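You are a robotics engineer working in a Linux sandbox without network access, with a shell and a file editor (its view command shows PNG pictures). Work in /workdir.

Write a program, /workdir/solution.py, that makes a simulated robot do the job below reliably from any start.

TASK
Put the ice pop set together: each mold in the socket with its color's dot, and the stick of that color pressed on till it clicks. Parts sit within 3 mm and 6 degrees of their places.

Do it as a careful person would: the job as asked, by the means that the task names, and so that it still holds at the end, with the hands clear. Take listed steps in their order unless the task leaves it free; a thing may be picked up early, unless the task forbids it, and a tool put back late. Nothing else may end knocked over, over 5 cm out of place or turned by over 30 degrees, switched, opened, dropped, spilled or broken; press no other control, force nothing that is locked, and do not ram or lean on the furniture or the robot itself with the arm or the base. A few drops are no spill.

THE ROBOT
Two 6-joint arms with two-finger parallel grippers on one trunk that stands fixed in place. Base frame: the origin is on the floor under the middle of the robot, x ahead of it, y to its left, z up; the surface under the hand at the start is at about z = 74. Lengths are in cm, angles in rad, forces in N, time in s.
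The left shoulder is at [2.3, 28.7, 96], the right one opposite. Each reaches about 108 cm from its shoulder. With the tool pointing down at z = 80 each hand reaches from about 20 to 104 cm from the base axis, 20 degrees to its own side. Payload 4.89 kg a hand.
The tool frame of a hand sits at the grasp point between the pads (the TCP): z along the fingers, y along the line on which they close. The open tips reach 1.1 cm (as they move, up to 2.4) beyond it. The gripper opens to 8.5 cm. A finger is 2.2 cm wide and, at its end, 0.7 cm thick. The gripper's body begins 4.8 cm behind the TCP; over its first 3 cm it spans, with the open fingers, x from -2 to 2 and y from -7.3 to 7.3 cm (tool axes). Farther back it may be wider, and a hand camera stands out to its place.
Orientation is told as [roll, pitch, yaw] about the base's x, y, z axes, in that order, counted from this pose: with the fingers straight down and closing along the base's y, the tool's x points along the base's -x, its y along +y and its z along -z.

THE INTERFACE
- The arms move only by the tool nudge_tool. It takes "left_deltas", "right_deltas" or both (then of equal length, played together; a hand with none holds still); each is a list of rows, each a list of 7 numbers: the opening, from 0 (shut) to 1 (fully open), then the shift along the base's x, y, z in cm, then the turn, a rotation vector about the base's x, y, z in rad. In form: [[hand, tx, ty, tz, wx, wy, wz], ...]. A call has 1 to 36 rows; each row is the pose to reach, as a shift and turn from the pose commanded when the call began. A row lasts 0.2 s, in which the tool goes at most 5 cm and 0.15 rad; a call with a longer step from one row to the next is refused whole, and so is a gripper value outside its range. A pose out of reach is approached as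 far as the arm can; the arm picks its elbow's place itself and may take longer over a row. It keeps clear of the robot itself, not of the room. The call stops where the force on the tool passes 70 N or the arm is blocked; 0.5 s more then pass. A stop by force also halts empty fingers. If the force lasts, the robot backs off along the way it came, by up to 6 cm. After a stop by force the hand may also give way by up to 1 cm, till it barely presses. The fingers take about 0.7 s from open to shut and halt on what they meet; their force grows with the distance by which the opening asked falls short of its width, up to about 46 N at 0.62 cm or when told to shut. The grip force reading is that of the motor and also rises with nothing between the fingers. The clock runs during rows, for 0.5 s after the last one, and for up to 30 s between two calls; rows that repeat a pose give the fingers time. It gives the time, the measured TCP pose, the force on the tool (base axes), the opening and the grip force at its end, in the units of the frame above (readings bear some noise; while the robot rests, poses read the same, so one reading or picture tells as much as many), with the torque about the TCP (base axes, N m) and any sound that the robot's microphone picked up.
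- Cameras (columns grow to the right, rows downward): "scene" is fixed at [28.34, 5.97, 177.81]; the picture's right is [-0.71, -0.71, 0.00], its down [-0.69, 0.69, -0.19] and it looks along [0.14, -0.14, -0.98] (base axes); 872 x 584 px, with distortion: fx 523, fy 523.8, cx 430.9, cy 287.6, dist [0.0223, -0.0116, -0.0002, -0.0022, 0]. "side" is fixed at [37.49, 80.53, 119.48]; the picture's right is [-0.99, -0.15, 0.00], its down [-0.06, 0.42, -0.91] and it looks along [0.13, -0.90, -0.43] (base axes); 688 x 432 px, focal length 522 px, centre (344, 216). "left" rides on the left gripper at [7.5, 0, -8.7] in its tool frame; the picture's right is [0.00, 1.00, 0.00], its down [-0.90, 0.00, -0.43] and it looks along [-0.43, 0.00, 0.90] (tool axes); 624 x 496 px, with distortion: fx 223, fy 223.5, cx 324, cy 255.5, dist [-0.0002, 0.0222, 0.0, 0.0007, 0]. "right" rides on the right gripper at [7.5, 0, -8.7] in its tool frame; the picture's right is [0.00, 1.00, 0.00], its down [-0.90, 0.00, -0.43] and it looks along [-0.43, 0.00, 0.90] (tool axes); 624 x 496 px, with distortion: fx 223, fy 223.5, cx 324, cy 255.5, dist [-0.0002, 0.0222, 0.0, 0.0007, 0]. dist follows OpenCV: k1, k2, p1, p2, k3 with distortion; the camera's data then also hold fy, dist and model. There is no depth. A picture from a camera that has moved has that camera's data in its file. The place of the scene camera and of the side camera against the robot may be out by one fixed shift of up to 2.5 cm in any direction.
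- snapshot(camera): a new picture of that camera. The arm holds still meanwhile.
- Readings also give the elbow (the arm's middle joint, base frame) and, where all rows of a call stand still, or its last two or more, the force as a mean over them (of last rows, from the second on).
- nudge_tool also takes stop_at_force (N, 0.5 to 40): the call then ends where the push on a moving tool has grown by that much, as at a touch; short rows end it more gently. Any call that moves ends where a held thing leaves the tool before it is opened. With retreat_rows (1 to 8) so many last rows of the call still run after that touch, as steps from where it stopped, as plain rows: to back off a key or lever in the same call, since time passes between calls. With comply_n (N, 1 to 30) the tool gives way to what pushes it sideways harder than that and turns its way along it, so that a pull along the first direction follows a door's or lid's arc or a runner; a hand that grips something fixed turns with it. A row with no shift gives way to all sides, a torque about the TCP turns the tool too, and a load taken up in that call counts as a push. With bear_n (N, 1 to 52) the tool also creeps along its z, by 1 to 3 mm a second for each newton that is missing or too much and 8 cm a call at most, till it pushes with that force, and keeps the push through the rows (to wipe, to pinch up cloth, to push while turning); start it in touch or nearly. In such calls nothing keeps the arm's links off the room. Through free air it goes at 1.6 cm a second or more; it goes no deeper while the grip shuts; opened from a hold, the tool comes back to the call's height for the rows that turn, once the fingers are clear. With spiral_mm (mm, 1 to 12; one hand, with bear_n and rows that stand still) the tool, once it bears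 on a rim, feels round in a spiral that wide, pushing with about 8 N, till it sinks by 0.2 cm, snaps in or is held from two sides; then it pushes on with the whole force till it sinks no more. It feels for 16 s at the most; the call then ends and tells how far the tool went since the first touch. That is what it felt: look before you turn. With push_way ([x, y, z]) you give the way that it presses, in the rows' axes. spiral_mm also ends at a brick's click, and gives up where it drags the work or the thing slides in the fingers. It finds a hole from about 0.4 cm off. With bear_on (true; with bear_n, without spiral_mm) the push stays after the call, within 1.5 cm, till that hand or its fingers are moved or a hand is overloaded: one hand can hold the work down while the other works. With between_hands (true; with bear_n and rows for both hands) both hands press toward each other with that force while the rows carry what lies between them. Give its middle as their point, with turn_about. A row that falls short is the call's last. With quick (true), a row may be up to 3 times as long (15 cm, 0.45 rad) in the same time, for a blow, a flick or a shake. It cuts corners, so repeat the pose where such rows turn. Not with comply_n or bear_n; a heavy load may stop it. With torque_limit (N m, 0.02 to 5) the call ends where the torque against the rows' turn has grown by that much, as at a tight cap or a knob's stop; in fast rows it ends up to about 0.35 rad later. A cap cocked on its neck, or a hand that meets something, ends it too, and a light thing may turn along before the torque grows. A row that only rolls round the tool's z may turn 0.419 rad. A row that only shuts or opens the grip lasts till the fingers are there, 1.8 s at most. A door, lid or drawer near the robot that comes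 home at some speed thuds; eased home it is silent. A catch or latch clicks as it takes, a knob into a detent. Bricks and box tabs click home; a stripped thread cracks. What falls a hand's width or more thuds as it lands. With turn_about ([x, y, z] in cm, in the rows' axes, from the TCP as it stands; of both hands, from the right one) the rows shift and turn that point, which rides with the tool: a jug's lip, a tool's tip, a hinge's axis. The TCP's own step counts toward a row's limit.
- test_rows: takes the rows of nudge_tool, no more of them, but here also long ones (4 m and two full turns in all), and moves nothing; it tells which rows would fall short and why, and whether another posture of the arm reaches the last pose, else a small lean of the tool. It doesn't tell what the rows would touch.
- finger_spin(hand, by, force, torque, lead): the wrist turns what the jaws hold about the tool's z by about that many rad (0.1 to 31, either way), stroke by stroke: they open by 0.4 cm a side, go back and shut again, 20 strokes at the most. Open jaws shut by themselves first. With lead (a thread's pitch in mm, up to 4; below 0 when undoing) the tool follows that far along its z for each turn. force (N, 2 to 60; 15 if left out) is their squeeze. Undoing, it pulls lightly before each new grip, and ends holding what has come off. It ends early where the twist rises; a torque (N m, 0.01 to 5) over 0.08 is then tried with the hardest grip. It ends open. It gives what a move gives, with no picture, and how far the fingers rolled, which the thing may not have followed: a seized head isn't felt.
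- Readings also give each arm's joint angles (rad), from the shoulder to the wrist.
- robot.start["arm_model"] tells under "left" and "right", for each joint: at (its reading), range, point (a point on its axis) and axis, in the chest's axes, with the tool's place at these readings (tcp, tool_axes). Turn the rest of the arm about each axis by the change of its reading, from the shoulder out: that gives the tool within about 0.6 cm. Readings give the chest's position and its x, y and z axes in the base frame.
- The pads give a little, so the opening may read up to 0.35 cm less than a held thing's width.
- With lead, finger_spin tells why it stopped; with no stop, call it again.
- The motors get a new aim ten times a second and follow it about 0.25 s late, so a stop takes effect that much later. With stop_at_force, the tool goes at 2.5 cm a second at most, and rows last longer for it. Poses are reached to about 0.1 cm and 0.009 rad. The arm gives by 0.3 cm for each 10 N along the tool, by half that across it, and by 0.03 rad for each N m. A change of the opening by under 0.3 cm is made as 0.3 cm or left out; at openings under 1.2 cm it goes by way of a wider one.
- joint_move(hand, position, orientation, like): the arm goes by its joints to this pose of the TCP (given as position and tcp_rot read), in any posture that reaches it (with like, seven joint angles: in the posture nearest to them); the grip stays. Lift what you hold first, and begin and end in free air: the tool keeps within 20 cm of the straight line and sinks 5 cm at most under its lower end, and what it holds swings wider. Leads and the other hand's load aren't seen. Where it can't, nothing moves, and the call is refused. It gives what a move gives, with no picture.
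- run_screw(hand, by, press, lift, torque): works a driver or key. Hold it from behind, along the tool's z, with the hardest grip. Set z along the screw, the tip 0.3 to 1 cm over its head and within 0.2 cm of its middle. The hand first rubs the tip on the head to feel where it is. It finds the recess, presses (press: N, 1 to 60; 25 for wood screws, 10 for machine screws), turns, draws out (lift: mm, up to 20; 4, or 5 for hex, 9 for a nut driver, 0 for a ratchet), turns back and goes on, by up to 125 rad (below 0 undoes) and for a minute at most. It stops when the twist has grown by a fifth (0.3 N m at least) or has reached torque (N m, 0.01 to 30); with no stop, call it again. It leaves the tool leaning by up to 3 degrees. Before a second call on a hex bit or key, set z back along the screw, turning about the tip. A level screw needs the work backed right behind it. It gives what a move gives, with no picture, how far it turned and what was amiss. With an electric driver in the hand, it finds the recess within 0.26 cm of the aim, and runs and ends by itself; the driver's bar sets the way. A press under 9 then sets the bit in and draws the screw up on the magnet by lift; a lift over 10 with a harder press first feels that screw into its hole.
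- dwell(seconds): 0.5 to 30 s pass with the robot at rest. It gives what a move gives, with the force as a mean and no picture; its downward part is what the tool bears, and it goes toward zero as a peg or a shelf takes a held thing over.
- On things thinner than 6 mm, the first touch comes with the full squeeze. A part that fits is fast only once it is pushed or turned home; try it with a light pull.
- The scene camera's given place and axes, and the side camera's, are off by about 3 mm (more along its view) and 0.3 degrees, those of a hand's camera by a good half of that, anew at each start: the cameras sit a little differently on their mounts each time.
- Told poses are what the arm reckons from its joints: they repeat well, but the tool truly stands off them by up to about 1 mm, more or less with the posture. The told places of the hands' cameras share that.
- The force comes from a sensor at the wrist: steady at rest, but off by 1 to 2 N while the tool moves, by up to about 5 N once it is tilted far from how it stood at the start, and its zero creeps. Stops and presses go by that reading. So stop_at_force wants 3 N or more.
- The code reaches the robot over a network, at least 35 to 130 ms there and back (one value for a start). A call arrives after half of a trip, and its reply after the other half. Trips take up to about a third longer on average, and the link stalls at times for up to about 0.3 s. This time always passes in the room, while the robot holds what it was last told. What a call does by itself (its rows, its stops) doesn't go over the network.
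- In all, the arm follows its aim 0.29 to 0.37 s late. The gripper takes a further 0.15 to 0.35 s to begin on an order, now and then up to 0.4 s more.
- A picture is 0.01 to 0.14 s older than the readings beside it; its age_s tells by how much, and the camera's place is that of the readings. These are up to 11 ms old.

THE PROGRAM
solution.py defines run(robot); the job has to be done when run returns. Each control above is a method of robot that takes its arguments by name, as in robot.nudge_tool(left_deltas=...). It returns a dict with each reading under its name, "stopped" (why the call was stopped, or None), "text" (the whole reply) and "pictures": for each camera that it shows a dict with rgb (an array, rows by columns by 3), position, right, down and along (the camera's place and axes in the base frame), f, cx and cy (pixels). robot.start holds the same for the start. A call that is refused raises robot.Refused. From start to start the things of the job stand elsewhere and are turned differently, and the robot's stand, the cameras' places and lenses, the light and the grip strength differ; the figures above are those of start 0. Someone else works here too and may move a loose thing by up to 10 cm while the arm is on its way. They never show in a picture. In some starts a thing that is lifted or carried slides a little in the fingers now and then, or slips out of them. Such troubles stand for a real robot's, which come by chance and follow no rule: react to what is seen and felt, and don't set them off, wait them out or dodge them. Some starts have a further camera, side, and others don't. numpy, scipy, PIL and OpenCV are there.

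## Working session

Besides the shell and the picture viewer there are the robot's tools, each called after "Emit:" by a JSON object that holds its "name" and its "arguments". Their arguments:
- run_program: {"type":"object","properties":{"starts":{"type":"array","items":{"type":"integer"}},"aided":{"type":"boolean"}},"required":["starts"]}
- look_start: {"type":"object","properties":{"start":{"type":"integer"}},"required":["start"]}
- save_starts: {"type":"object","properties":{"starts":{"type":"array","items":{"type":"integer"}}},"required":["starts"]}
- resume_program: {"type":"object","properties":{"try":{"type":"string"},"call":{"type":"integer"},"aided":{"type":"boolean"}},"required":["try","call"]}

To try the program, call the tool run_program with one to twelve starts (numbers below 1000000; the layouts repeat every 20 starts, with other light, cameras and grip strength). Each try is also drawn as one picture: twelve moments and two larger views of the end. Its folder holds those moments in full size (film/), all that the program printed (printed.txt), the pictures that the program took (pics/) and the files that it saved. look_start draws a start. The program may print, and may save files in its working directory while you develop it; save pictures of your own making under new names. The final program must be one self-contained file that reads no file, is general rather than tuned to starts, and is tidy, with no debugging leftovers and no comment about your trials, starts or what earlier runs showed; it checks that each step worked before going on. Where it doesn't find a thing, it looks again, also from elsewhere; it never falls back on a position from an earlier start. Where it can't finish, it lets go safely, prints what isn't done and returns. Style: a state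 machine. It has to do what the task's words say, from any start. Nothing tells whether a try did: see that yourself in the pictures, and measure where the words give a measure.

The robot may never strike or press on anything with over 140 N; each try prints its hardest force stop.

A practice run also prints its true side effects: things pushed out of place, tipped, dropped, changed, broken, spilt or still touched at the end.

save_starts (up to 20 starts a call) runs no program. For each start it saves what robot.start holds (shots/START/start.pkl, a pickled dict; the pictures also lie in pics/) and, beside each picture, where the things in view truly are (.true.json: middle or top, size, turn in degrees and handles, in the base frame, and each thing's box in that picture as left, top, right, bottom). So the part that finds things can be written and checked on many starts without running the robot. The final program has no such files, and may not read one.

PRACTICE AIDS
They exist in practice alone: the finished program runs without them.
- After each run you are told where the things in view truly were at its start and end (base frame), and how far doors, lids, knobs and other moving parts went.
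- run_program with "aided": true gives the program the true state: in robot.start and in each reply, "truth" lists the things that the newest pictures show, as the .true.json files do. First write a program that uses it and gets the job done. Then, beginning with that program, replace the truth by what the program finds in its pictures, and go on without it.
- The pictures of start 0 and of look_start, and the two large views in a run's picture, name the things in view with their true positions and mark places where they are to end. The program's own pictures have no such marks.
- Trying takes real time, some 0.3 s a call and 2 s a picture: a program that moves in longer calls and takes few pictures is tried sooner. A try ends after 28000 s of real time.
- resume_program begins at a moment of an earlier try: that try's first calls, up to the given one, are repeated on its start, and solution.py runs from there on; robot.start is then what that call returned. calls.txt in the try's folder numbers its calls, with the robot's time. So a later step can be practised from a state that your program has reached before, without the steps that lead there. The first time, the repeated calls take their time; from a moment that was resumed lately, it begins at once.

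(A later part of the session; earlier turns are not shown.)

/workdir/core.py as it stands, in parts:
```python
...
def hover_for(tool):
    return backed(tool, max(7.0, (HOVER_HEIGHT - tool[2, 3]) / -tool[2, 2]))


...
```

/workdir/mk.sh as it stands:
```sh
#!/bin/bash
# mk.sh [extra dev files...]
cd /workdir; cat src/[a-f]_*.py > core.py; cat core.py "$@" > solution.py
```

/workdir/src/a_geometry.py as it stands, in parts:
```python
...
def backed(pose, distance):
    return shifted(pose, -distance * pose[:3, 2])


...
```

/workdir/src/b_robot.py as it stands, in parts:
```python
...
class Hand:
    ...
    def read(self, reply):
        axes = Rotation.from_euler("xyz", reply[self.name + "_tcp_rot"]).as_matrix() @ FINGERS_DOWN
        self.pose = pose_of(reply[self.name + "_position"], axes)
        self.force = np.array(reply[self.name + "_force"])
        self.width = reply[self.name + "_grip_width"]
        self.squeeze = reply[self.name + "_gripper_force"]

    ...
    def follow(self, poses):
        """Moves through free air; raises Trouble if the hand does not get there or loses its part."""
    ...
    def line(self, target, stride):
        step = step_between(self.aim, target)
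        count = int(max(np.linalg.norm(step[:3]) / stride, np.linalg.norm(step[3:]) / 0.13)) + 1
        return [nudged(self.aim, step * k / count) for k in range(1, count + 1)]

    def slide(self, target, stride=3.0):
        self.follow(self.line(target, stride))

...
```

```bash
cd /workdir && cat src/d_world.py src/e_plan.py
```

```text
# ------------------------------------------------------------------------------------- world

GOOD_FIT = 0.12
FAIR_FIT = 0.25


class World:
    """Where everything stands, as far as the pictures have shown."""

    def __init__(self):
        self.stand = Thing("stand", STAND)
        self.leaflet = Thing("leaflet", LEAFLET)
        self.block = Thing("drying block", BLOCK, "wood")
        self.molds = {colour: Thing(colour + " mold", MOLD, colour) for colour in COLOURS}
        self.sticks = {colour: Thing(colour + " stick", STICK, colour) for colour in COLOURS}
        self.parts = [*self.molds.values(), *self.sticks.values()]
        self.slots = {}
        self.right_wall, self.back_wall = -np.inf, np.inf

    def known(self, without=()):
        return [thing for thing in (self.stand, self.leaflet, self.block, *self.parts)
                if thing.pose is not None and thing not in without]

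    def cloud(self, without=()):
        return np.vstack([np.zeros((1, 3))] + [placed(thing.pose, thing.shape.surface) for thing in self.known(without)])

    def socket(self, slot):
        return self.stand.pose @ pose_of([slot_x(slot), SOCKET_Y, PLATE_TOP])

    def goal(self, part):
        """The pose in which the part is to end."""
        seat = self.socket(self.slots[part.colour])
        if part.shape is MOLD:
            return seat
        return pose_of(placed(self.molds[part.colour].pose, MOLD_HEIGHT * Z), seat[:3, :3])

    def on_the_table(self, point):
        return 15 < point[0] < min(self.back_wall, 115) and max(self.right_wall, -85) < point[1] < 85

    def wall_distance(self, points):
        return min(points[:, 1].min() - self.right_wall, self.back_wall - points[:, 0].max())

    # Coloured things

    def evidence(self, thing, views, without=()):
        screens, clutter = [], []
        twins = [piece for other in self.known((thing, *without)) if other.colour == thing.colour
                 for piece in other.shape.at(other.pose)]
        if self.stand.pose is not None:
            screens = STAND.at(self.stand.pose)[1:]
            slots = [slot for colour, slot in self.slots.items() if colour == thing.colour] if self.slots else range(4)
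            twins += [placed(self.stand.pose, circle(DOT_RADIUS, PLATE_TOP, (slot_x(slot), DOT_Y))) for slot in slots]
        for other in (self.leaflet, self.block):
            if other.pose is not None and other is not thing and (other is self.leaflet or thing.colour == "yellow"):
                clutter += other.shape.at(other.pose)
        return [Evidence(view, thing, screens, twins, clutter) for view in views]

    def perches(self, thing):
        """Poses off the table in which a part may sit: a mold in a socket, a stick on a mold."""
        if thing.shape is MOLD and self.stand.pose is not None:
            return [self.socket(slot) for slot in range(4)]
        if thing.shape is STICK:
            return [mold.pose @ pose_of(MOLD_HEIGHT * Z, turn(yaw * Z)) for mold in self.molds.values()
                    if mold.pose is not None and mold.pose[2, 2] > 0.95 for yaw in np.arange(4) * np.pi / 4]
        return []

    def locate(self, thing, views):
        """Searches the views for the thing, in any place and attitude; tells whether it was found."""
        evidence, shape = self.evidence(thing, views), thing.shape
        blobs = []
        for item in evidence:
            for blob in item.blobs():
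                point = item.view.ground(blob.mean(axis=0), TABLE + 3)
                area = len(blob) * (item.view.depth(point) / item.view.focus[0]) ** 2
                if self.on_the_table(point) and area > (40 if shape is BLOCK else 4):
                    blobs.append((item.view, blob))
        best, least = None, FAIR_FIT
        for lift in (0, 3, 6):
            poses = [pose for view, blob in blobs for pose in guesses(view, blob, shape, lift)]
            poses = sorted(poses + self.perches(thing), key=lambda pose: misfit(evidence, pose))[:5]
            for pose in poses + [thing.pose] * (thing.pose is not None):
                if misfit(evidence, pose) < 0.7:
                    pose = fit_outline(evidence, pose, resting_prior(shape))
                    error = misfit(evidence, pose) + 0.01 * min(2, abs(shape.lowest(pose) - TABLE))
                    if error < least and shape.lowest(pose) > TABLE - 0.8:
                        best, least = pose, error
            if least < GOOD_FIT / 2 or shape is BLOCK:
                break
        thing.pose = best
        return best is not None

    def refine(self, thing, views, prior=None, without=()):
        """Fits the thing anew near where it is believed to be; tells whether it is still there."""
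        evidence = self.evidence(thing, views, without)
        pose = fit_outline(evidence, thing.pose, prior or resting_prior(thing.shape))
        if max(misfit([item], pose) for item in evidence) > GOOD_FIT:
            return False
        thing.pose = pose
        return True

    def notice(self, view, without):
        """Follows the things near the camera that are no longer where they were."""
        for thing in self.known((self.stand, self.leaflet, *without)):
            if thing.fitted or distance_between(thing.pose, view.camera) > 48:
                continue
            shown, bare, beside = self.evidence(thing, [view])[0].tally(thing.pose)
            if shown + bare > 150 and bare > 0.15 * (shown + bare):
                self.locate(thing, [view])
            elif thing is self.block and shown > 2000:
                self.refine(thing, [view], nearness_prior(thing.pose, 0.15, 0.01))

    # The stand

    def hiding(self, views, thing):
        pieces = [piece for other in self.known((thing, self.stand, self.leaflet)) for piece in other.shape.at(other.pose)]
        return [view.blind | view.covered(pieces, 2) for view in views]

    def move_stand(self, pose):
        if self.stand.pose is not None:
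            for part in self.parts:
                if part.fitted:
                    part.pose = pose @ np.linalg.inv(self.stand.pose) @ part.pose
        self.stand.pose = pose

    def track_stand(self, views):
        """Fits the stand anew near where it is believed to be; tells whether it is still there."""
        pose, met, visible, _ = track(stand_features, self.stand.pose, views, self.hiding(views, self.stand), (7, 4, 2.5))
        if met < 35 or met < 0.6 * visible:
            return False
        self.move_stand(pose)
        return True

    def stand_guesses(self, view):
        """Poses of the stand that would account for a pair of dots in the view."""
        dots = []
        for colour in COLOURS:
            for blob in view.blobs(view.masks[colour] & ~view.blind):
                point = view.ground(blob.mean(axis=0), TABLE + PLATE_TOP)
                area = len(blob) * (view.depth(point) / view.focus[0]) ** 2
                if 0.5 < area < 6 and self.on_the_table(point):
                    dots.append((colour, point))
        for (first, a), (second, b) in itertools.permutations(dots, 2):
            gap = np.linalg.norm(b - a) / SOCKET_PITCH
            apart = round(gap)
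            if first == second or not 1 <= apart <= 3 or abs(gap - apart) > 0.12:
                continue
            axes = axes_of(Z, np.cross(Z, b - a))
            for slot in range(4 - apart):
                if not self.slots or (self.slots[first], self.slots[second]) == (slot, slot + apart):
                    yield pose_of((a + b) / 2 - axes @ [slot_x(slot + apart / 2), DOT_Y, PLATE_TOP], axes)

    def dot_votes(self, pose, views):
        """For each colour and slot, the number of views that show that colour on that slot's dot."""
        dots = placed(pose, [[slot_x(slot), DOT_Y - 0.2, PLATE_TOP] for slot in range(4)])
        return np.array([sum(sample(view.masks[colour], view.project(dots), False).astype(int) for view in views)
                         for colour in COLOURS])

    def find_stand(self, views):
        poses = sorted((pose for view in views for pose in self.stand_guesses(view)),
                       key=lambda pose: -self.dot_votes(pose, views).max(axis=0).sum())
        distinct = []
        for pose in poses:
            if all(np.abs(pose - other).max() > 0.8 for other in distinct):
                distinct.append(pose)
        best, most = None, 50
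        for pose in distinct[:10]:
            pose, met, visible, _ = track(stand_features, pose, views, [view.blind for view in views], (5, 2.5))
            if met > 0.5 * visible and 2 * met - visible > most:
                best, most = pose, 2 * met - visible
        if best is not None:
            self.move_stand(best)
        return best is not None

    def read_dots(self, views):
        """Learns which socket has which colour's dot; tells whether all four were plain to see."""
        votes = self.dot_votes(self.stand.pose, views)
        order = max(itertools.permutations(range(4)), key=lambda order: votes[range(4), order].sum())
        if votes[range(4), order].min() > 0:
            self.slots = dict(zip(COLOURS, order))
        return bool(self.slots)

    # The leaflet and the walls

    def find_leaflet(self, views):
        """Searches the back of the table for the leaflet's light, leaning rectangle."""
        points, inward, _ = leaflet_outline()
        x, y = (grid.ravel() for grid in np.meshgrid(np.arange(62, 102, 1.0), np.arange(-40, 45, 1.5)))
        origins = np.c_[x, y, np.full(len(x), TABLE)]
        images = [np.where(view.blind, np.nan, np.log(cv2.blur(view.light, (3, 3)) + 0.03)) for view in views]
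        scored = []
        for yaw in np.radians(np.arange(-24, 25, 3)):
            inside, outside = (origins[:, None] + (points + side * inward) @ turn(yaw * Z).T for side in (1.4, -1.0))
            score = sum(np.nansum(np.clip(sample(image, view.project(inside), np.nan)
                                          - sample(image, view.project(outside), np.nan), -0.3, 0.3) - 0.08, axis=1)
                        for view, image in zip(views, images))
            scored.append((score.max(), on_table(*origins[score.argmax(), :2], yaw)))
        score, pose = max(scored, key=lambda item: item[0])
        if score > 6:
            self.leaflet.pose = track(leaflet_features, pose, views, self.hiding(views, self.leaflet), (7, 4))[0]

    def find_walls(self, views):
        """Finds where the grey table top gives way to the tinted walls behind it and to its right."""
        def first_wall(lines):
            pixels = [view.project(lines) for view in views]
            wall = sum(sample(view.wall, p, False).sum(axis=1) for view, p in zip(views, pixels))
            seen = sum(sample(view.plain, p, False).sum(axis=1) for view, p in zip(views, pixels))
            share = np.where(seen > 5, wall / np.maximum(seen, 1) - 0.4, 0)
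            beyond = np.cumsum(share[::-1])[::-1]
            return beyond.argmax() if beyond.max() > 2 else None

        xs, ys = np.arange(90.0, 135), np.arange(-45.0, -100, -1)
        back = first_wall(np.array([[[x, y, TABLE] for y in np.arange(-50, 60, 2)] for x in xs]))
        right = first_wall(np.array([[[x, y, TABLE] for x in np.arange(40, 90, 2)] for y in ys]))
        if back is not None:
            self.back_wall = xs[back] - 1
        if right is not None:
            self.right_wall = ys[right] + 1


# ---------------------------------------------------------------------------------- planning

CLEAR_HEIGHT = TABLE + 16.5
HOVER_HEIGHT = TABLE + 22


class Use(enum.Enum):
    """What a grip is good for; the value is its cost."""
    FIT = 0
    HAND_OVER = 1
    SET_ASIDE = 4


@dataclass(frozen=True)
class Grip:
    """A way to hold a part: a point on its axis lies bite behind the finger tips."""
    use: Use
    along: float
    bite: float
    width: float
    squeeze: float
    roll: float = 0.0
    cost: float = 0.0


TOP_GRIP = {MOLD: Grip(Use.FIT, MOLD_HEIGHT, 2.2, 4.1, 3.6), STICK: Grip(Use.FIT, 0.35, -0.3, 1.2, 0)}
SIDE_GRIPS = {
    MOLD: [Grip(Use.HAND_OVER, 2.3, 1.0, 3.2, 2.6), Grip(Use.HAND_OVER, 1.4, 1.0, 3.2, 2.6, cost=0.3),
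           Grip(Use.SET_ASIDE, 4.5, 1.0, 3.5, 2.9), Grip(Use.SET_ASIDE, 7.0, 1.0, 3.9, 3.3, cost=0.3)],
    STICK: [Grip(Use.HAND_OVER, along, bite, width, 0, roll, cost + extra)
            for along, bite, cost in ((-3.2, 1.1, 0), (-4.3, 1.1, 0.3), (-2.4, 0.7, 0.4))
            for width, roll, extra in ((0.4, 0, 0), (1.1, np.pi / 2, 0.4))]
    + [Grip(Use.SET_ASIDE, along, bite, width, 0, roll, cost)
       for along, bite, cost in ((2.5, 0.9, 0), (3.5, 0.5, 0.3)) for width, roll in ((1.2, 0), (2.1, np.pi / 2))]}
RESTS = {MOLD: ((0, 0), (87, 0), (87, 180)), STICK: ((106, 0), (106, 180), (112, 90), (112, -90))}


@dataclass
class Grasp:
    hand: Hand
    grip: Grip
    use: Use
    tool: np.ndarray
    part_in_tool: np.ndarray
    opening: float


def grip_pose(grip, z, y):
    """The tool's pose in the part's frame."""
    axes = axes_of(z, y)
    return pose_of(grip.along * Z - (tip_reach(grip.width) - grip.bite) * axes[:, 2], axes)


def top_grips(shape):
    count = 24 if shape.round_about_z else 2
    return [grip_pose(TOP_GRIP[shape], -Z, turn(2 * np.pi * k / count * Z) @ Y) for k in range(count)]


def squared_up(part, part_in_tool):
    """A round part is taken to be turned so that its y axis lies along the tool's."""
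    if not part.shape.round_about_z:
        return part_in_tool
    return pose_of(part_in_tool[:3, 3], axes_of(part_in_tool[:3, 2], Y))


def tilt_of(tool):
    return angle_between(tool[:3, 2], -Z)


def hover_for(tool):
    return backed(tool, max(7.0, (HOVER_HEIGHT - tool[2, 3]) / -tool[2, 2]))


def strain(hand, poses):
    """A cost for the arm's postures at these poses; infinite where one is out of reach."""
    margin = min(hand.arm.margin(pose) for pose in poses)
    return np.inf if margin < 0.08 else 3 * max(0.0, 0.5 - margin)


def effort(hand, pose):
    """A small cost for the way from where the hand is to the pose."""
    here, there = hand.arm.posture(hand.aim), hand.arm.posture(pose)
    twist = 0 if here is None or there is None else abs(here[5] - there[5])
    return 0.004 * distance_between(hand.aim, pose) + 0.06 * twist


def cheapest(options, extra_cost):
    """The option of least cost among (cost, option) pairs; extra_cost is asked only where it can matter."""
    best, least = None, np.inf
    for cost, option in sorted(options, key=lambda item: item[0]):
        if cost >= least:
            break
        cost += extra_cost(option)
        if cost < least:
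            best, least = option, cost
    return best


class Planner:
    """Chooses grasps, meeting places and routes that keep the hands clear of everything."""

    def __init__(self, world, hands):
        self.world, self.hands = world, hands

    def clearance(self, hand, tool, boxes, cloud):
        """The least distance of the hand and its arm from the cloud and the walls."""
        links = hand.arm.links(tool)
        tall = cloud[cloud[:, 2] > links[:, 2].min() - LINK_RADIUS - 3]
        gaps = [box_distance(boxes, tool, cloud), self.world.wall_distance(links) - LINK_RADIUS - 1,
                self.world.wall_distance(placed(tool, np.vstack(box_pieces(boxes)))) - 1]
        if len(tall):
            gaps.append(np.linalg.norm(tall[:, None] - links, axis=2).min() - LINK_RADIUS)
        return min(gaps)

    def crowding(self, hand, tool, boxes, cloud, wanted=1.0):
        """A cost for having less than the wanted clearance; infinite where something is touched."""
        if placed(tool, np.vstack(box_pieces(boxes)))[:, 2].min() < TABLE + 0.25:
            return np.inf
        gap = self.clearance(hand, tool, boxes, cloud)
        return np.inf if gap < 0.15 * wanted else 5 * max(0.0, 1 - gap / wanted) ** 2

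    def raised(self, part, tool, part_in_tool):
        """The tool's pose lifted until the part is above everything on the table."""
        return shifted(tool, (CLEAR_HEIGHT - part.shape.lowest(tool @ part_in_tool)) * Z)

    def fitting_pose(self, hand, part, part_in_tool):
        """The part's final pose, turned as suits this hand best, or None if the hand can't get there."""
        goal = self.world.goal(part)
        cloud = self.world.cloud((part, self.world.molds[part.colour]))
        boxes = gripper_boxes(TOP_GRIP[part.shape].width + 1.4)
        options = []
        for half_turn in (0, np.pi):
            for yaw in (0, 0.35, -0.35, 0.7, -0.7) if part.shape.round_about_z else (0,):
                pose = goal @ pose_of(np.zeros(3), turn((half_turn + yaw) * Z))
                tool = pose @ np.linalg.inv(part_in_tool)
                outboard = tool[:3, 0] @ (goal - self.world.stand.pose)[:3, 3] > 0
                cost = strain(hand, [tool, self.raised(part, tool, part_in_tool)]) + 2 * abs(yaw) + 0.5 * outboard
                options.append((cost + 2 * effort(hand, tool), (pose, tool)))
        best = cheapest(options, lambda option: self.crowding(hand, option[1], boxes, cloud, 0.6))
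        return None if best is None else best[0]

    def holds(self, part):
        """Yields (grip, tool pose, the part's pose in the tool once the pads have set it straight, cost)."""
        shape, down = part.shape, -part.pose[2, :3]
        for tool in top_grips(shape):
            yield TOP_GRIP[shape], part.pose @ tool, np.linalg.inv(tool), 0.0
        for grip in SIDE_GRIPS[shape]:
            if shape.round_about_z:
                level = np.arctan2(down[1], down[0])
                rolls = [(level + k * np.pi / 12, 0) for k in range(24)]
            else:
                rolls = itertools.product((grip.roll, grip.roll + np.pi), (0, 0.25, -0.25, 0.5, -0.5))
            for roll, skew in rolls:
                straight = turn(-skew * Z)
                y = turn((roll + skew) * Z) @ Y
                if abs(y @ down) > 0.65:
                    continue
                for lean in (0, 0.25, -0.25, 0.5, -0.5, 0.8, -0.8):
                    tool = grip_pose(grip, turn(lean * y) @ (down - y * (y @ down)), y)
                    slant = angle_between(tool[:3, 2], -Z)
                    if (1.3 if grip.use is Use.HAND_OVER else 0.7) < slant < 2.45:
                        cost = grip.cost + 4 * skew ** 2 + 0.3 * (tool[2, 0] < 0) + 2 * max(0.0, 1.55 - slant)
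                        yield grip, part.pose @ tool, np.linalg.inv(pose_of(np.zeros(3), straight) @ tool), cost

    def grasp(self, part, near=None):
        """The best way to take the part from where it is, or None; near asks for one like that grasp."""
        upright = np.linalg.inv(top_grips(part.shape)[0])
        can_fit = {hand: self.fitting_pose(hand, part, upright) is not None for hand in self.hands}
        if not any(can_fit.values()):
            return None
        options = []
        for grip, tool, part_in_tool, cost in self.holds(part):
            if tilt_of(tool) > 0.85:
                continue
            for hand in self.hands:
                use = grip.use if can_fit[hand if grip.use is Use.FIT else hand.other] else Use.SET_ASIDE
                if use is Use.SET_ASIDE and grip is TOP_GRIP[STICK]:
                    continue
                total = (cost + use.value + 3 * tilt_of(tool) ** 2 + strain(hand, [tool, hover_for(tool)])
                         + effort(hand, tool) + 0.01 * np.linalg.norm(tool[:3, 3] - hand.arm.base))
                if near is not None:
                    total += 0.6 * (hand is not near.hand or np.linalg.norm(step_between(near.tool, tool)[3:]) > 0.2)
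                for room, extra in ((1.9, 0), (1.1, 0.5)):
                    options.append((total + extra, Grasp(hand, grip, use, tool, squared_up(part, part_in_tool),
                                                         grip.width + room)))
        cloud, own = self.world.cloud((part,)), placed(part.pose, part.shape.surface)

        def crowding(grasp):
            if box_distance(gripper_boxes(grasp.opening), grasp.tool, own) < 0.2:
                return np.inf
            return self.crowding(grasp.hand, grasp.tool, gripper_boxes(grasp.opening, grasp.grip.width), cloud)

        return cheapest(options, crowding)

    def meeting(self, giver):
        """The giver's tool pose for a hand-over and the taker's grip in the part's frame, or None."""
        part, taker = giver.part, giver.other
        cloud = self.world.cloud((part,))
        giver_grip = np.linalg.inv(giver.part_in_tool)
        slant = angle_between(giver_grip[:3, 2], -Z)
        options = []
        for x, y, bearing, share, roll in itertools.product((52, 44, 60), (0, -10, 10), (0, 0.45, -0.45),
                                                            (0.5, 0.38, 0.62), (0, 0.5, -0.5)):
            up = turn(bearing * Z) @ (np.sin(share * slant) * taker.side * Y + np.cos(share * slant) * Z)
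            axes = axes_of(up, -Z) @ turn(roll * Z) @ axes_of(Z, giver_grip[:3, 2]).T
            pose = shifted(pose_of([x, y, CLEAR_HEIGHT + 3.5], axes), -axes @ part.shape.middle)
            tool = pose @ giver_grip
            cost = (strain(giver, [tool, backed(tool, 8)]) + 0.01 * abs(x - 52) + 0.01 * abs(y)
                    + 0.5 * abs(bearing) + 2 * abs(share - 0.5) + abs(roll))
            for grip in top_grips(part.shape)[::2 if part.shape.round_about_z else 1]:
                options.append((cost + 0.6 * (1 - (pose @ grip)[2, 0]), (tool, grip, pose @ grip)))
        giver_boxes = gripper_boxes(giver.width + 1.6)
        taker_boxes = gripper_boxes(TOP_GRIP[part.shape].width + 2)
        giver_points = surface_points(box_pieces(giver_boxes), 0.8)

        def crowding(option):
            tool, _, taker_tool = option
            cost = strain(taker, [taker_tool, backed(taker_tool, 14)])
            if cost == np.inf or box_distance(taker_boxes, taker_tool, placed(tool, giver_points)) < 0.3:
                return np.inf
            return (cost + self.crowding(giver, tool, giver_boxes, cloud, 4)
                    + self.crowding(taker, taker_tool, taker_boxes, cloud, 4))

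        best = cheapest(options, crowding)
        return None if best is None else best[:2]

    def free_spots(self, without):
        """(cost, x, y) for bare places on the table that both hands reach."""
        cloud = self.world.cloud(without)[::3, :2]
        for x, y in itertools.product(range(39, 76, 4), range(-26, 27, 4)):
            room = np.linalg.norm(cloud - (x, y), axis=1).min()
            reach = max(np.linalg.norm(hand.arm.base[:2] - (x, y)) for hand in self.hands)
            if room > 6.5:
                yield 0.6 * max(0.0, 12 - room) + 0.3 * max(0.0, reach - 76), x, y

    def parking_place(self, hand):
        """The tool's pose with which the held part rests on a free spot, or None."""
        part, here = hand.part, hand.pose[:3, 3]
        spots = sorted((cost + 0.02 * np.hypot(x - here[0], y - here[1]), x, y) for cost, x, y in self.free_spots((part,)))
        options = []
        for (cost, x, y), (tilt, roll), yaw in itertools.product(spots[:5], RESTS[part.shape], np.arange(12) * np.pi / 6):
            axes = turn(yaw * Z) @ turn(np.radians(tilt) * Y) @ turn(np.radians(roll) * Z)
            tool = hand.tool_for(part.shape.resting(x, y, axes))
            if tilt_of(tool) < 0.9:
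                options.append((cost + 3 * tilt_of(tool) ** 2 + effort(hand, tool)
                                + strain(hand, [tool, at_height(tool, HOVER_HEIGHT + 3)]), tool))
        cloud, boxes = self.world.cloud((part,)), gripper_boxes(hand.width + 1.6)
        return cheapest(options, lambda tool: self.crowding(hand, tool, boxes, cloud, 2))

    def route(self, hand, start, target):
        """Poses from start to target above the table, round the leaflet if need be, or None."""
        world, boxes = self.world, gripper_boxes(max(hand.width, hand.opening))
        cloud = world.cloud([thing for thing in world.known() if thing is not world.leaflet])
        if hand.part is not None:
            held = placed(hand.part_in_tool, hand.part.shape.vertices)
            boxes = np.r_[boxes, [[held.min(axis=0), held.max(axis=0)]]]
        wanted = min(2.0, *(self.clearance(hand, pose, boxes, cloud) - 0.3 for pose in (start, target)))
        for limit in (np.inf, 72, 62, 52):
            stops = [start, *(shifted(pose, (limit - pose[0, 3]) * X) for pose in (start, target) if pose[0, 3] > limit), target]
            legs = [hand.swing(a, b) for a, b in zip(stops, stops[1:])]
            if all(leg is not None for leg in legs):
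                poses = [pose for leg in legs for pose in leg]
                if all(hand.arm.margin(pose) > 0.02 and self.clearance(hand, pose, boxes, cloud) >= wanted for pose in poses):
                    return poses
        return None

    @staticmethod
    def separation(hand, poses, other_pose):
        """The least gap between the hand's arm at these poses and the other arm at its pose."""
        def balls(arm, pose):
            return np.r_[arm.links(pose), placed(pose, [[0, 0, -3], [0, 0, -11], [5, 0, -10]])]

        own = np.vstack([balls(hand.arm, pose) for pose in poses])
        return np.linalg.norm(own[:, None] - balls(hand.other.arm, other_pose), axis=2).min() - 2 * LINK_RADIUS

    def waiting_pose(self, hand, poses):
        """A pose for the hand that leaves room for the other one at these poses."""
        cloud, boxes = self.world.cloud((hand.part,)), gripper_boxes(FULL_OPENING)
        options = []
        for x, y in itertools.product((38, 48, 58, 68), (26, 33, 40, 47)):
            pose = pose_of([x, hand.side * y, HOVER_HEIGHT + 8], FINGERS_DOWN)
            gap = self.separation(hand.other, poses, pose)
            options.append((0.3 * max(0.0, 16 - gap) + effort(hand, pose) + strain(hand, [pose]), pose))
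        return cheapest(options, lambda pose: self.crowding(hand, pose, boxes, cloud, 4))
```

```bash
cd /workdir && cat src/f_job.py dbg.py
```

```text
# ----------------------------------------------------------------------------- state machine

MOST_STEPS = 500
MOST_TRIES = 7
MOST_SEARCHES = 4
MOST_PUSH = 54


class State(enum.Enum):
    SURVEY = enum.auto()
    CALIBRATE = enum.auto()
    CHOOSE = enum.auto()
    APPROACH = enum.auto()
    PICK = enum.auto()
    HAND_OVER = enum.auto()
    SET_ASIDE = enum.auto()
    CARRY = enum.auto()
    INSERT = enum.auto()
    PRESS = enum.auto()
    RELEASE = enum.auto()
    RECOVER = enum.auto()
    INSPECT = enum.auto()
    DONE = enum.auto()


class Job:
    """The state machine: each state is a method that returns the next state."""

    def __init__(self, robot):
        self.robot = robot
        self.hands = []
        self.hands += [Hand(robot, name, self.hands) for name in ("left", "right")]
        self.world = World()
        self.planner = Planner(self.world, self.hands)
        self.survey_views = []
        self.searches = 0
        self.hand = self.part = self.grasp = self.view = self.goal = None
        self.looks = self.misses = 0

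    def run(self):
        state = State.SURVEY
        for _ in range(MOST_STEPS):
            if state is State.DONE:
                break
            try:
                state = getattr(self, state.name.lower())()
            except Trouble as trouble:
                print(f"{state.name.lower()}: {trouble}")
                state = State.RECOVER
        self.finish()

    # Looking and moving

    def look(self, hand):
        return View(self.robot.snapshot(camera=hand.name)["pictures"][hand.name], hand)

    def lifted(self, hand):
        """The hand's aim, raised until neither it nor its part can meet what stands on the table."""
        lowest = hand.aim[2, 3] - 2.5
        if hand.part is not None:
            lowest = min(lowest, hand.part.shape.lowest(hand.aim @ hand.part_in_tool))
        return shifted(hand.aim, max(0.0, CLEAR_HEIGHT - lowest) * Z)

    def rise(self, hand):
        target = self.lifted(hand)
        if distance_between(hand.aim, target) > 0.5:
            hand.follow(hand.line(target, 3.0))

    def travel(self, hand, target, opening=None, make_room=True):
        """Takes the hand over the table to the target, moving the other hand out of the way first."""
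        self.rise(hand)
        route = self.planner.route(hand, hand.aim, target)
        if route is None:
            raise Trouble(f"the {hand.name} hand has no clear way to its aim")
        if make_room and self.planner.separation(hand, route, hand.other.aim) < 6:
            self.stand_by(hand.other, route)
        if opening is not None:
            hand.opening = opening
        hand.follow(route)

    def stand_by(self, hand, poses):
        target = self.planner.waiting_pose(hand, poses)
        if target is None:
            raise Trouble(f"the {hand.name} hand has no place to wait")
        self.travel(hand, target, make_room=False)

    def overview(self, hands):
        """Pictures of the table from high up; each further search looks from other places."""
        places = [((50, 24, 0.0), (62, 22, 0.6)), ((44, 8, 0.0), (66, 30, 0.25)),
                  ((40, 32, 0.0), (70, 6, 0.2))][self.searches % 3]
        views = []
        for hand in hands:
            for x, y, pitch in places:
                pose = pose_of([x, hand.side * y, TABLE + 35], turn(-pitch * Y) @ FINGERS_DOWN)
                self.travel(hand, pose, FULL_OPENING if hand.part is None else None)
                views.append(self.look(hand))
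        return views

    def sight_part(self, hand, views):
        """Measures how the part sits in the hand, however far it has slid."""
        part, evidence = hand.part, self.world.evidence(hand.part, views)
        expected = hand.part_pose()
        tool = np.linalg.inv(hand.pose)

        def prior(pose):
            step = step_between(hand.part_in_tool, tool @ pose)
            return np.r_[step / [0.3, 0.1, 0.15, 0.02, 0.05, 0.02], step[[1, 3, 5]] / [0.1, 0.02, 0.02]]

        best, least = None, FAIR_FIT
        for pitch, drop in ((0, 0), (0.25, 0), (-0.25, 0), (0, 1.0), (0.55, 0), (-0.55, 0)):
            start = hand.pose @ nudged(np.eye(4), np.r_[0, 0, drop, 0, pitch, 0]) @ tool @ expected
            pose = fit_outline(evidence, start, prior)
            error = misfit(evidence, pose)
            if error < least:
                best, least = pose, error
            if least < GOOD_FIT / 4:
                break
        if best is None:
            raise Trouble(f"the {part.name} can't be made out in the {hand.name} hand")
        part.pose = best
        hand.hold(part, squared_up(part, tool @ best))

    def sight_stand(self, hand, view):
        """Measures the stand, and searches for it if it has been moved."""
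        world = self.world
        if world.track_stand([view]) or world.find_stand([view]):
            return
        self.rise(hand)
        for self.searches in range(3):
            if world.find_stand(self.overview([hand.other] if self.searches < 2 else self.hands)):
                self.searches = 0
                raise Trouble("the stand has been moved")
        raise Trouble("the stand can't be found")

    def sight_mold(self, mold, view):
        """Measures a mold in its socket; tells whether it sits there."""
        seat = self.world.goal(mold)
        mold.pose = seat
        found = self.world.refine(mold, [view], nearness_prior(seat, np.array(0.06), 0.03))
        return found and distance_between(mold.pose, seat) < 0.3 and angle_between(mold.pose[:3, 2], Z) < 0.1

    def sight_pop(self, colour, view):
        """Tells whether the view shows this colour's mold in its socket with the stick on it."""
        mold, stick = self.world.molds[colour], self.world.sticks[colour]
        goal = self.world.goal(mold) @ pose_of(MOLD_HEIGHT * Z)
        pop = Thing(colour + " pop", POP, colour, goal)
        found = self.world.refine(pop, [view], nearness_prior(goal, 0.1, 0.02), (mold, stick))
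        return found and distance_between(pop.pose, goal) < 0.35

    # States

    def survey(self):
        """Finds everything whose place is not known."""
        world = self.world
        views = self.overview(self.hands)
        self.searches += 1
        if not world.slots:
            self.survey_views += views
            world.find_walls(self.survey_views)
            world.find_leaflet(self.survey_views)
        if (world.stand.pose is None or not world.track_stand(views)) and not world.find_stand(views):
            return State.SURVEY if self.searches < MOST_SEARCHES else State.DONE
        for thing in (world.block, *world.parts):
            if not thing.fitted:
                world.locate(thing, views)
        return State.CHOOSE if world.slots else State.CALIBRATE

    def calibrate(self):
        """Looks at the stand with each hand from several sides, to learn where its camera sits."""
        world, seen = self.world, []
        for hand in self.hands:
            views, bearing = [], -0.5 * hand.side
            for yaw, height in ((-1.5, 19), (0, 32), (0, 19), (1.5, 19)):
                axes = turn((bearing + yaw) * Z) @ FINGERS_DOWN
                pose = pose_of(world.stand.pose[:3, 3] - 5 * axes[:, 0] + height * Z, axes)
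                boxes = gripper_boxes(FULL_OPENING)
                if strain(hand, [pose]) + self.planner.crowding(hand, pose, boxes, world.cloud(), 4) < 3:
                    self.travel(hand, pose)
                    views.append(self.look(hand))
            if len(views) > 1:
                pose, met, visible, change = track(stand_features, world.stand.pose, views,
                                                   world.hiding(views, world.stand), (7, 4, 2.5), calibrate=True)
                if met > 0.7 * visible:
                    hand.mount = hand.mount @ change
                    world.move_stand(pose)
                    seen += views
        if world.read_dots(seen or self.survey_views):
            return State.CHOOSE
        return State.SURVEY if self.searches < MOST_SEARCHES else State.DONE

    def choose(self):
        """Picks the next part: the molds first, then the sticks whose molds are in."""
        world = self.world
        wanted = [part for part in world.parts if not part.fitted and part.tries < MOST_TRIES]
        if any(thing.pose is None for thing in (world.block, *wanted)) and self.searches < MOST_SEARCHES:
            return State.SURVEY
        for part in wanted:
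            if part.pose is not None and (part.shape is MOLD or world.molds[part.colour].fitted):
                self.grasp = self.planner.grasp(part)
                if self.grasp is not None:
                    self.part, self.looks = part, 0
                    part.tries += 1
                    return State.APPROACH
        return State.INSPECT

    def approach(self):
        """Hovers over the part, looks at it and at what is near it, and settles the grasp."""
        part, before = self.part, self.grasp
        self.hand = before.hand
        self.travel(self.hand, hover_for(before.tool), before.opening)
        self.view = self.look(self.hand)
        self.looks += 1
        if not self.world.locate(part, [self.view]):
            self.searches = 0
            raise Trouble(f"the {part.name} is not where it was")
        self.world.notice(self.view, (part,))
        self.grasp = self.planner.grasp(part, before)
        if self.grasp is None or self.looks > 4:
            raise Trouble(f"there is no clear grasp on the {part.name}")
        step = step_between(before.tool, self.grasp.tool)
        alike = self.grasp.hand is self.hand and np.linalg.norm(step[:3]) < 3 and np.linalg.norm(step[3:]) < 0.6
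        return State.PICK if alike else State.APPROACH

    def pick(self):
        """Looks once more from close by, takes the part and lifts it."""
        hand, part, before = self.hand, self.part, self.grasp
        hand.opening = before.opening
        hand.follow([hover_for(before.tool)][:0] + hand.line(backed(before.tool, 6), 3.0))
        view = self.look(hand)
        if not self.world.refine(part, [self.view, view]):
            return State.APPROACH
        self.world.notice(view, (part,))
        self.grasp = grasp = self.planner.grasp(part, before)
        if grasp is None:
            raise Trouble(f"there is no clear grasp on the {part.name}")
        if grasp.hand is not hand or np.linalg.norm(step_between(before.tool, grasp.tool)[3:]) > 0.3:
            return State.APPROACH
        hand.opening = grasp.opening
        hand.slide(backed(grasp.tool, 4.5))
        self.close_on(hand, grasp.tool, grasp.grip)
        hand.hold(part, grasp.part_in_tool)
        hand.slide(shifted(hand.aim, 2 * Z), 1.0)
        self.rise(hand)
        self.misses = 0
        return {Use.FIT: State.CARRY, Use.HAND_OVER: State.HAND_OVER, Use.SET_ASIDE: State.SET_ASIDE}[grasp.use]

    def close_on(self, hand, tool, grip):
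        """Feels its way to the tool pose and shuts the fingers on the part."""
        if hand.feel(tool, 7) and distance_between(hand.pose, tool) > 0.5:
            raise Trouble(f"the {hand.name} hand touched something on its way to the {self.part.name}")
        opening = hand.opening
        hand.set_opening(grip.squeeze)
        if not hand.grips or hand.width > grip.width + 0.6:
            hand.set_opening(opening)
            raise Trouble(f"the {hand.name} hand did not get the {self.part.name}")

    def hand_over(self):
        """Passes the part to the other hand, which takes it by its upper end."""
        giver, taker, part = self.hand, self.hand.other, self.part
        top = TOP_GRIP[part.shape]
        meeting = self.planner.meeting(giver)
        if meeting is None:
            return State.SET_ASIDE
        tool, grip = meeting
        self.travel(giver, tool)
        self.travel(taker, backed(part.pose @ grip, 14), top.width + 2, make_room=False)
        for distance in (6.5, 4.8):
            taker.slide(backed(part.pose @ grip, distance))
            before = part.pose
            if part.shape.round_about_z:
                aside = before[:3, :3] @ grip[:3, 1]
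            self.sight_part(giver, [self.look(giver), self.look(taker)])
            if part.shape.round_about_z:
                grip = grip_pose(top, -Z, part.pose[:3, :3].T @ aside)
            step = step_between(before, part.pose)
            if np.linalg.norm(step[:3]) < 1 and angle_between(before[:3, 2], part.pose[:3, 2]) < 0.15:
                break
        taker.slide(backed(part.pose @ grip, 4.8))
        self.close_on(taker, part.pose @ grip, top)
        taker.hold(part, squared_up(part, np.linalg.inv(grip)))
        self.hand = taker
        giver.release(giver.width + 1.6)
        giver.slide(backed(giver.aim, 9))
        return State.CARRY

    def set_aside(self):
        """Lays the part on a free spot, from where either hand can take it."""
        hand, part = self.hand, self.hand.part
        self.sight_part(hand, [self.look(hand)])
        tool = self.planner.parking_place(hand)
        if tool is None:
            raise Trouble(f"there is no place to put the {part.name} down")
        self.put_down(hand, tool)
        return State.CHOOSE

    def put_down(self, hand, tool):
        self.travel(hand, self.planner.raised(hand.part, tool, hand.part_in_tool))
        hand.slide(shifted(tool, 2 * Z))
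        hand.feel(shifted(tool, -0.3 * Z), 4)
        hand.release(hand.width + 1.6)
        hand.slide(backed(hand.aim, 4))
        self.rise(hand)

    def carry(self):
        """Brings the part over its place and finds the stand from there."""
        hand, part = self.hand, self.part
        for _ in range(3):
            goal = self.planner.fitting_pose(hand, part, hand.part_in_tool)
            if goal is None:
                return State.SET_ASIDE
            self.travel(hand, self.planner.raised(part, hand.tool_for(goal), hand.part_in_tool))
            view = self.look(hand)
            before = self.world.stand.pose
            self.sight_stand(hand, view)
            self.sight_part(hand, [view])
            self.world.notice(view, (part,))
            if distance_between(before, self.world.stand.pose) < 2 and before[:3, 0] @ self.world.stand.pose[:3, 0] > 0.98:
                self.goal = goal
                return State.INSERT
        raise Trouble("the stand does not stay in its place")

    def aligned_goal(self):
        """The part's final pose by the newest measurements, turned as it was planned."""
        goal = self.world.goal(self.part)
        if self.part.shape.round_about_z:
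            return pose_of(goal[:3, 3], self.goal[:3, :3])
        return goal if goal[:3, 0] @ self.goal[:3, 0] > 0 else goal @ pose_of(np.zeros(3), turn(np.pi * Z))

    def insert(self):
        """Measures part and place from close by, then lowers the part until it seats."""
        hand, part, world = self.hand, self.part, self.world
        mold = world.molds[part.colour]
        mouth = SOCKET_TOP - PLATE_TOP if part is mold else BLADE_LENGTH
        goal = self.aligned_goal()
        aside = 0 if part is mold else -2.5 * hand.tool_for(goal)[:3, 0]
        hand.slide(hand.tool_for(shifted(goal, (mouth + (1.5 if part is mold else 5.0)) * Z + aside)))
        view = self.look(hand)
        self.sight_part(hand, [view])
        if not world.track_stand([view]) or distance_between(goal, world.goal(part)) > 1.5:
            return self.missed("the stand is not where it was")
        if part is not mold and not self.sight_mold(mold, view):
            mold.fitted = False
            raise Trouble(f"the {mold.name} no longer sits in its socket")

        goal = self.aligned_goal()
        rim = SOCKET_TOP - PLATE_TOP if part is mold else 0.6
        if part is not mold:
            hand.slide(hand.tool_for(shifted(goal, (mouth + 5.0) * Z)))
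            hand.slide(hand.tool_for(shifted(goal, (mouth + 0.8) * Z)))
            hand.feel(hand.tool_for(shifted(goal, (rim + 0.8) * Z)), 4)
        else:
            hand.slide(hand.tool_for(shifted(goal, (rim + 0.8) * Z)))
        touched = hand.feel(hand.tool_for(shifted(goal, -0.5 * Z)), 5)
        if not hand.grips:
            raise Trouble(f"the {part.name} slipped out of the {hand.name} hand")
        if self.misses >= 1 and abs(part.pose[2, 3] - goal[2, 3] - rim) < 0.3:
            hand.send([hand.aim] * 2, bear_n=9, spiral_mm=4)
            hand.aim = hand.pose
        if not touched or part.pose[2, 3] - goal[2, 3] > (0.5 if part is mold else 0.42):
            return self.missed(f"the {part.name} stopped {part.pose[2, 3] - goal[2, 3]:.2f} cm above its seat")
        return State.RELEASE if part is mold else State.PRESS

    def missed(self, reason):
        print(f"insert: {reason}")
        self.misses += 1
        if self.misses > 4:
            raise Trouble(f"the {self.part.name} does not go in")
        self.rise(self.hand)
        return State.CARRY

    def press(self):
        """Pushes the stick on, step by step, until it clicks."""
        hand = self.hand
        rest, idle = hand.aim, hand.force[2]
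        for _ in range(10):
            if hand.clicked or hand.force[2] - idle > MOST_PUSH:
                break
            stride = 0.45 if hand.force[2] - idle < MOST_PUSH - 14 else 0.25
            if hand.send(hand.line(shifted(hand.aim, -stride * Z), 0.25), loaded=True):
                break
        hand.send(hand.line(at_height(hand.aim, min(rest[2, 3], hand.pose[2, 3] + 0.15)), 0.6), loaded=True)
        if not hand.clicked:
            return self.missed(f"the {self.part.name} did not click")
        return State.RELEASE

    def release(self):
        """Lets go of the seated part and checks it from above."""
        hand, part, world = self.hand, self.part, self.world
        hand.clicked = False
        hand.release(TOP_GRIP[part.shape].width + 1.4)
        hand.aim = hand.pose
        hand.slide(shifted(hand.aim, 5 * Z), 2.0)
        hand.slide(shifted(at_height(hand.aim, HOVER_HEIGHT), -2 * hand.aim[:3, 0]))
        part.pose = world.goal(part)
        view = self.look(hand)
        self.sight_stand(hand, view)
        part.fitted = self.sight_mold(part, view) if part.shape is MOLD else self.sight_pop(part.colour, view)
        if not part.fitted:
            part.pose, self.searches = None, 0
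            raise Trouble(f"the {part.name} does not sit in its place")
        return State.CHOOSE

    def recover(self):
        """Frees both hands, and forgets the place of a part that was lost."""
        for hand in self.hands:
            hand.aim = hand.pose
            if hand.part is not None and not hand.grips:
                hand.part.pose, self.searches = None, 0
                hand.release(hand.width + 2)
        for hand in sorted(self.hands, key=lambda hand: hand.part is not None):
            if hand.part is None and distance_between(hand.pose, hand.other.pose) < 12:
                hand.slide(backed(hand.aim, 9))
            self.rise(hand)
        for hand in self.hands:
            if hand.part is not None:
                self.let_go(hand)
        return State.CHOOSE if self.world.slots else State.SURVEY

    def let_go(self, hand):
        """Puts the held part down on a free spot, as gently as the grip on it allows."""
        part, tool = hand.part, self.planner.parking_place(hand)
        if tool is None:
            _, x, y = min(self.planner.free_spots((part,)), default=(0, *hand.pose[:2, 3]))
            tool = pose_of([x, y, TABLE], FINGERS_DOWN)
            tool = shifted(tool, (TABLE - part.shape.lowest(tool @ hand.part_in_tool)) * Z)
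        self.put_down(hand, tool)
        part.pose, self.searches = None, 0

    def inspect(self):
        """Looks the set over; what turns out not to be in its place is taken up again."""
        return State.DONE

    def finish(self):
        """Takes the hands clear and says what is not done."""
        for hand in self.hands:
            try:
                if hand.part is not None:
                    self.let_go(hand)
                self.stand_by(hand, [at_height(on_table(52, 0, 0) @ pose_of(np.zeros(3), FINGERS_DOWN), HOVER_HEIGHT)])
            except Trouble as trouble:
                print(f"finish: {trouble}")
        missing = [part.name for part in self.world.parts if not part.fitted]
        print("Not done: " + ", ".join(missing) if missing else "The ice pop set is put together.")


def run(robot):
    Job(robot).run()


# ======== development only ========
import pickle as _pk, time as _time, traceback as _tb, os as _os
np.set_printoptions(precision=2, suppress=True, linewidth=200)
_S = {'truth': {}, 't': 0, 'n': 0}
class _Rec:
    def __init__(s, robot):
        s.r = robot; s.start = robot.start; s.Refused = robot.Refused
        s.f = open('rec.pkl', 'wb') if not getattr(robot, 'replay', 0) else None
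        s.keep('start', {}, robot.start)
    def keep(s, name, kw, r):
        for t in r.get('truth', []): _S['truth'][t['name'].replace('ice pop ', '')] = t
        _S['t'] = r.get('time_s', _S['t'])
        if r.get('heard'): print('      heard', r['heard'])
        if r.get('stopped') and 'as much as was asked' not in r['stopped']: print('      stopped', r['stopped'])
        if s.f:
            r = dict(r); r['pictures'] = {c: {**p, 'rgb': cv2.imencode('.png', p['rgb'], [16, 1])[1]} for c, p in r.get('pictures', {}).items()}
            _pk.dump((name, kw, r), s.f); s.f.flush()
    def __getattr__(s, name):
        def call(**kw):
            r = getattr(s.r, name)(**kw); _S['n'] += 1; s.keep(name, kw, r); return r
        return call
def _err(th):
    t = _S['truth'].get(th.name)
    if th.pose is None: return f'{th.name}: None'
    c = placed(th.pose, th.shape.middle); tilt = np.degrees(angle_between(th.pose[:3, 2], Z))
    s = f'{th.name}: {c} tilt {tilt:.0f}'
    if t: s += f" err {c - t['centre']} {tilt - t['tilt']:.1f}"
    return s
def _wrap(name):
    f = getattr(Job, name)
    def g(self):
        t0 = _time.process_time(); n0 = _S['n']
        try:
            r = f(self)
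        finally:
            h = self.hand
            x = ''
            if name == 'survey':
                x = ''.join('\n     ' + _err(t) for t in (self.world.stand, self.world.leaflet, self.world.block, *self.world.parts) if not t.fitted) + f'\n     walls {self.world.right_wall} {self.world.back_wall}'
            elif name == 'calibrate':
                x = ' '.join(f'{step_between(np.eye(4), h.mount) * [10, 10, 10, 1e3, 1e3, 1e3]}' for h in self.hands) + _err(self.world.stand) + str(self.world.slots)
            elif name in ('choose', 'approach') and self.grasp:
                g_ = self.grasp; x = f'{_err(self.part)} | {g_.hand.name} {g_.use.name} along {g_.grip.along} open {g_.opening:.1f} tilt {np.degrees(tilt_of(g_.tool)):.0f}'
            elif self.part is not None:
                x = f'{h.name} w {h.width} F {h.force} {_err(self.part)}'
                if h.part is not None: x += f' in-tool {h.part_in_tool[:3, 3]} {np.degrees(h.part_in_tool[:2, 2])}'
            print(f"[{_S['t']:.0f}s #{n0}-{_S['n']} cpu {_time.process_time() - t0:.1f}] {name} {x}")
        return r
    setattr(Job, name, g)
for _st in State:
    if _st is not State.DONE: _wrap(_st.name.lower())
def run(robot):
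    j = Job(_Rec(robot)); _S['job'] = j
    j.run()
    print('end', _S['t'], 'calls', _S['n'], 'cpu', _time.process_time())
```

```bash
cd /workdir && python - <<'E'
import re
p='src/f_job.py'; s=open(p).read()
s=s.replace("hand.follow([hover_for(before.tool)][:0] + hand.line(backed(before.tool, 6), 3.0))","hand.slide(backed(before.tool, 6))")
s=s.replace("np.array(0.06)","0.06")
s=s.replace("        hand, part, world = self.hand, self.part, self.world\n        mold = world.molds[part.colour]\n","        hand, part, world = self.hand, self.part, self.world\n        hand.clicked = False\n        mold = world.molds[part.colour]\n")
open(p,'w').write(s)
E
./mk.sh dbg.py; python -c "import solution"
```

```text
(no output)
```

Emit:
{"name": "run_program", "arguments": {"starts": [0], "aided": true}}

```text
start 0: the program ran to its end; ended at 368 s after 256 calls; force stops 0; side effects: none; picture: runs/007_start0/film.png
truly, at the start (base frame, cm): ice pop stand middle [58.2, -2.7, 75.8], turned 94.0 degrees; red ice pop mold middle [46.7, 38.3, 78.2], turned -54.0 degrees; yellow ice pop mold middle [48.7, 17.3, 78.2], turned 96.0 degrees; green ice pop mold middle [61.2, 16.2, 78.2], turned -44.0 degrees; blue ice pop mold middle [50.2, 26.1, 78.2], turned -10.0 degrees; yellow ice pop stick middle [42.9, -3.9, 76.6], turned 111.0 degrees; green ice pop stick middle [50.6, -40.3, 76.6], turned 82.0 degrees; red ice pop stick middle [66.7, -37.1, 76.6], turned -16.0 degrees; blue ice pop stick middle [48.6, -26.7, 76.6], turned 106.0 degrees; drying block middle [58.0, -29.0, 77.0], turned -90.0 degrees; ice pop leaflet middle [87.7, -8.6, 87.3], turned -94.0 degrees
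truly, at the end (base frame, cm): ice pop stand middle [58.3, -2.8, 75.8], turned 94.0 degrees; red ice pop mold middle [57.7, -6.0, 79.0], turned -162.0 degrees; yellow ice pop mold middle [56.8, 6.6, 79.0], turned -103.0 degrees; green ice pop mold middle [58.1, -12.2, 79.0], turned -54.0 degrees; blue ice pop mold middle [57.4, 0.2, 79.0], turned -31.0 degrees; yellow ice pop stick middle [56.8, 6.6, 82.6], turned -86.0 degrees; green ice pop stick middle [58.1, -12.2, 82.6], turned 94.0 degrees; red ice pop stick middle [57.7, -6.0, 82.6], turned 94.0 degrees; blue ice pop stick middle [57.4, 0.2, 82.6], turned -86.0 degrees; drying block middle [58.0, -29.0, 77.0], turned -90.0 degrees; ice pop leaflet middle [87.7, -8.6, 87.3], turned -94.0 degrees
 [3.04 0.   2.36] [54.36  0.  ]
[284s #188-198 cpu 0.4] hand_over right w 1.2 F [-0.5 -0.3  0.6] yellow stick: [60.02 -0.17 94.11] tilt 52 err [-0.08  0.03  0.11] 0.1 in-tool [-0.   0.   3.1] [-0.  0.]
[294s #198-202 cpu 0.2] carry right w 1.2 F [ 0.4 -1.  -0.7] yellow stick: [56.83  6.7  95.92] tilt 0 err [0.03 0.1  0.22] 0.3 in-tool [-0.18  0.01  3.01] [ 0.17 -0.12]
[302s #202-208 cpu 0.1] insert right w 1.2 F [-0.3 -0.3  0.9] yellow stick: [56.78  6.65 82.95] tilt 0 err [-0.02  0.05  0.25] 0.1 in-tool [-0.17  0.01  2.98] [ 0.25 -0.07]
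      heard snap
[308s #208-213 cpu 0.0] press right w 1.2 F [ 0.5 -1.4 -0.8] yellow stick: [56.78  6.66 82.89] tilt 0 err [-0.02  0.06  0.19] 0.2 in-tool [-0.17  0.01  2.98] [ 0.25 -0.07]
[311s #213-217 cpu 0.1] release right w 2.56 F [ 0.2 -0.5 -0.8] yellow stick: [56.72  6.65 82.61] tilt 0 err [-0.08  0.05  0.01] 0.0
[311s #217-217 cpu 0.1] choose blue stick: [ 48.55 -26.43  76.54] tilt 105 err [-0.05  0.27 -0.06] -0.9 | right HAND_OVER along -3.2 open 2.3 tilt 3
[317s #217-220 cpu 0.4] approach blue stick: [ 48.62 -26.66  76.53] tilt 107 err [ 0.02  0.04 -0.07] 0.5 | right HAND_OVER along -3.2 open 2.3 tilt 1
[327s #220-227 cpu 0.2] pick right w 0.4 F [ 0.1 -0.2 -1.5] blue stick: [ 48.55 -26.6   93.06] tilt 108 err [ 0.05  0.1  -0.04] 1.8 in-tool [3.05 0.   2.33] [54.57  0.  ]
[343s #227-237 cpu 0.3] hand_over left w 1.2 F [ 1.2  1.7 -0.8] blue stick: [60.1  -0.12 94.1 ] tilt 54 err [-0.   -0.12  0.1 ] 0.9 in-tool [-0.   0.   3.1] [-0.  0.]
[348s #237-240 cpu 0.4] carry left w 1.2 F [-0.7 -0.9 -0.8] blue stick: [57.27  0.51 95.9 ] tilt 1 err [0.07 0.01 0.1 ] 0.1 in-tool [-0.09 -0.07  3.  ] [ 0.87 -0.18]
[356s #240-246 cpu 0.1] insert left w 1.2 F [-0.9 -0.3  1.4] blue stick: [57.25  0.24 82.93] tilt 0 err [ 0.05 -0.06  0.13] -1.8 in-tool [-0.07 -0.08  2.95] [ 1.14 -1.83]
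      heard snap
[360s #246-250 cpu 0.0] press left w 1.2 F [-0.2 -0.9 -1.1] blue stick: [57.26  0.19 82.82] tilt 0 err [ 0.06 -0.01  0.12] -0.9 in-tool [-0.07 -0.08  2.95] [ 1.14 -1.83]
[364s #250-254 cpu 0.1] release left w 2.56 F [ 0.2  0.6 -0.7] blue stick: [57.26  0.21 82.61] tilt 0 err [-0.14  0.01  0.01] 0.0
[364s #254-254 cpu 0.0] choose blue stick: [57.26  0.21 82.61] tilt 0 err [-0.14  0.01  0.01] 0.0 | right HAND_OVER along -3.2 open 2.3 tilt 1
[364s #254-254 cpu 0.0] inspect left w 2.56 F [ 0.2  0.6 -0.7] blue stick: [57.26  0.21 82.61] tilt 0 err [-0.14  0.01  0.01] 0.0
The ice pop set is put together.
end 368.1 calls 256 cpu 15.834976462
```

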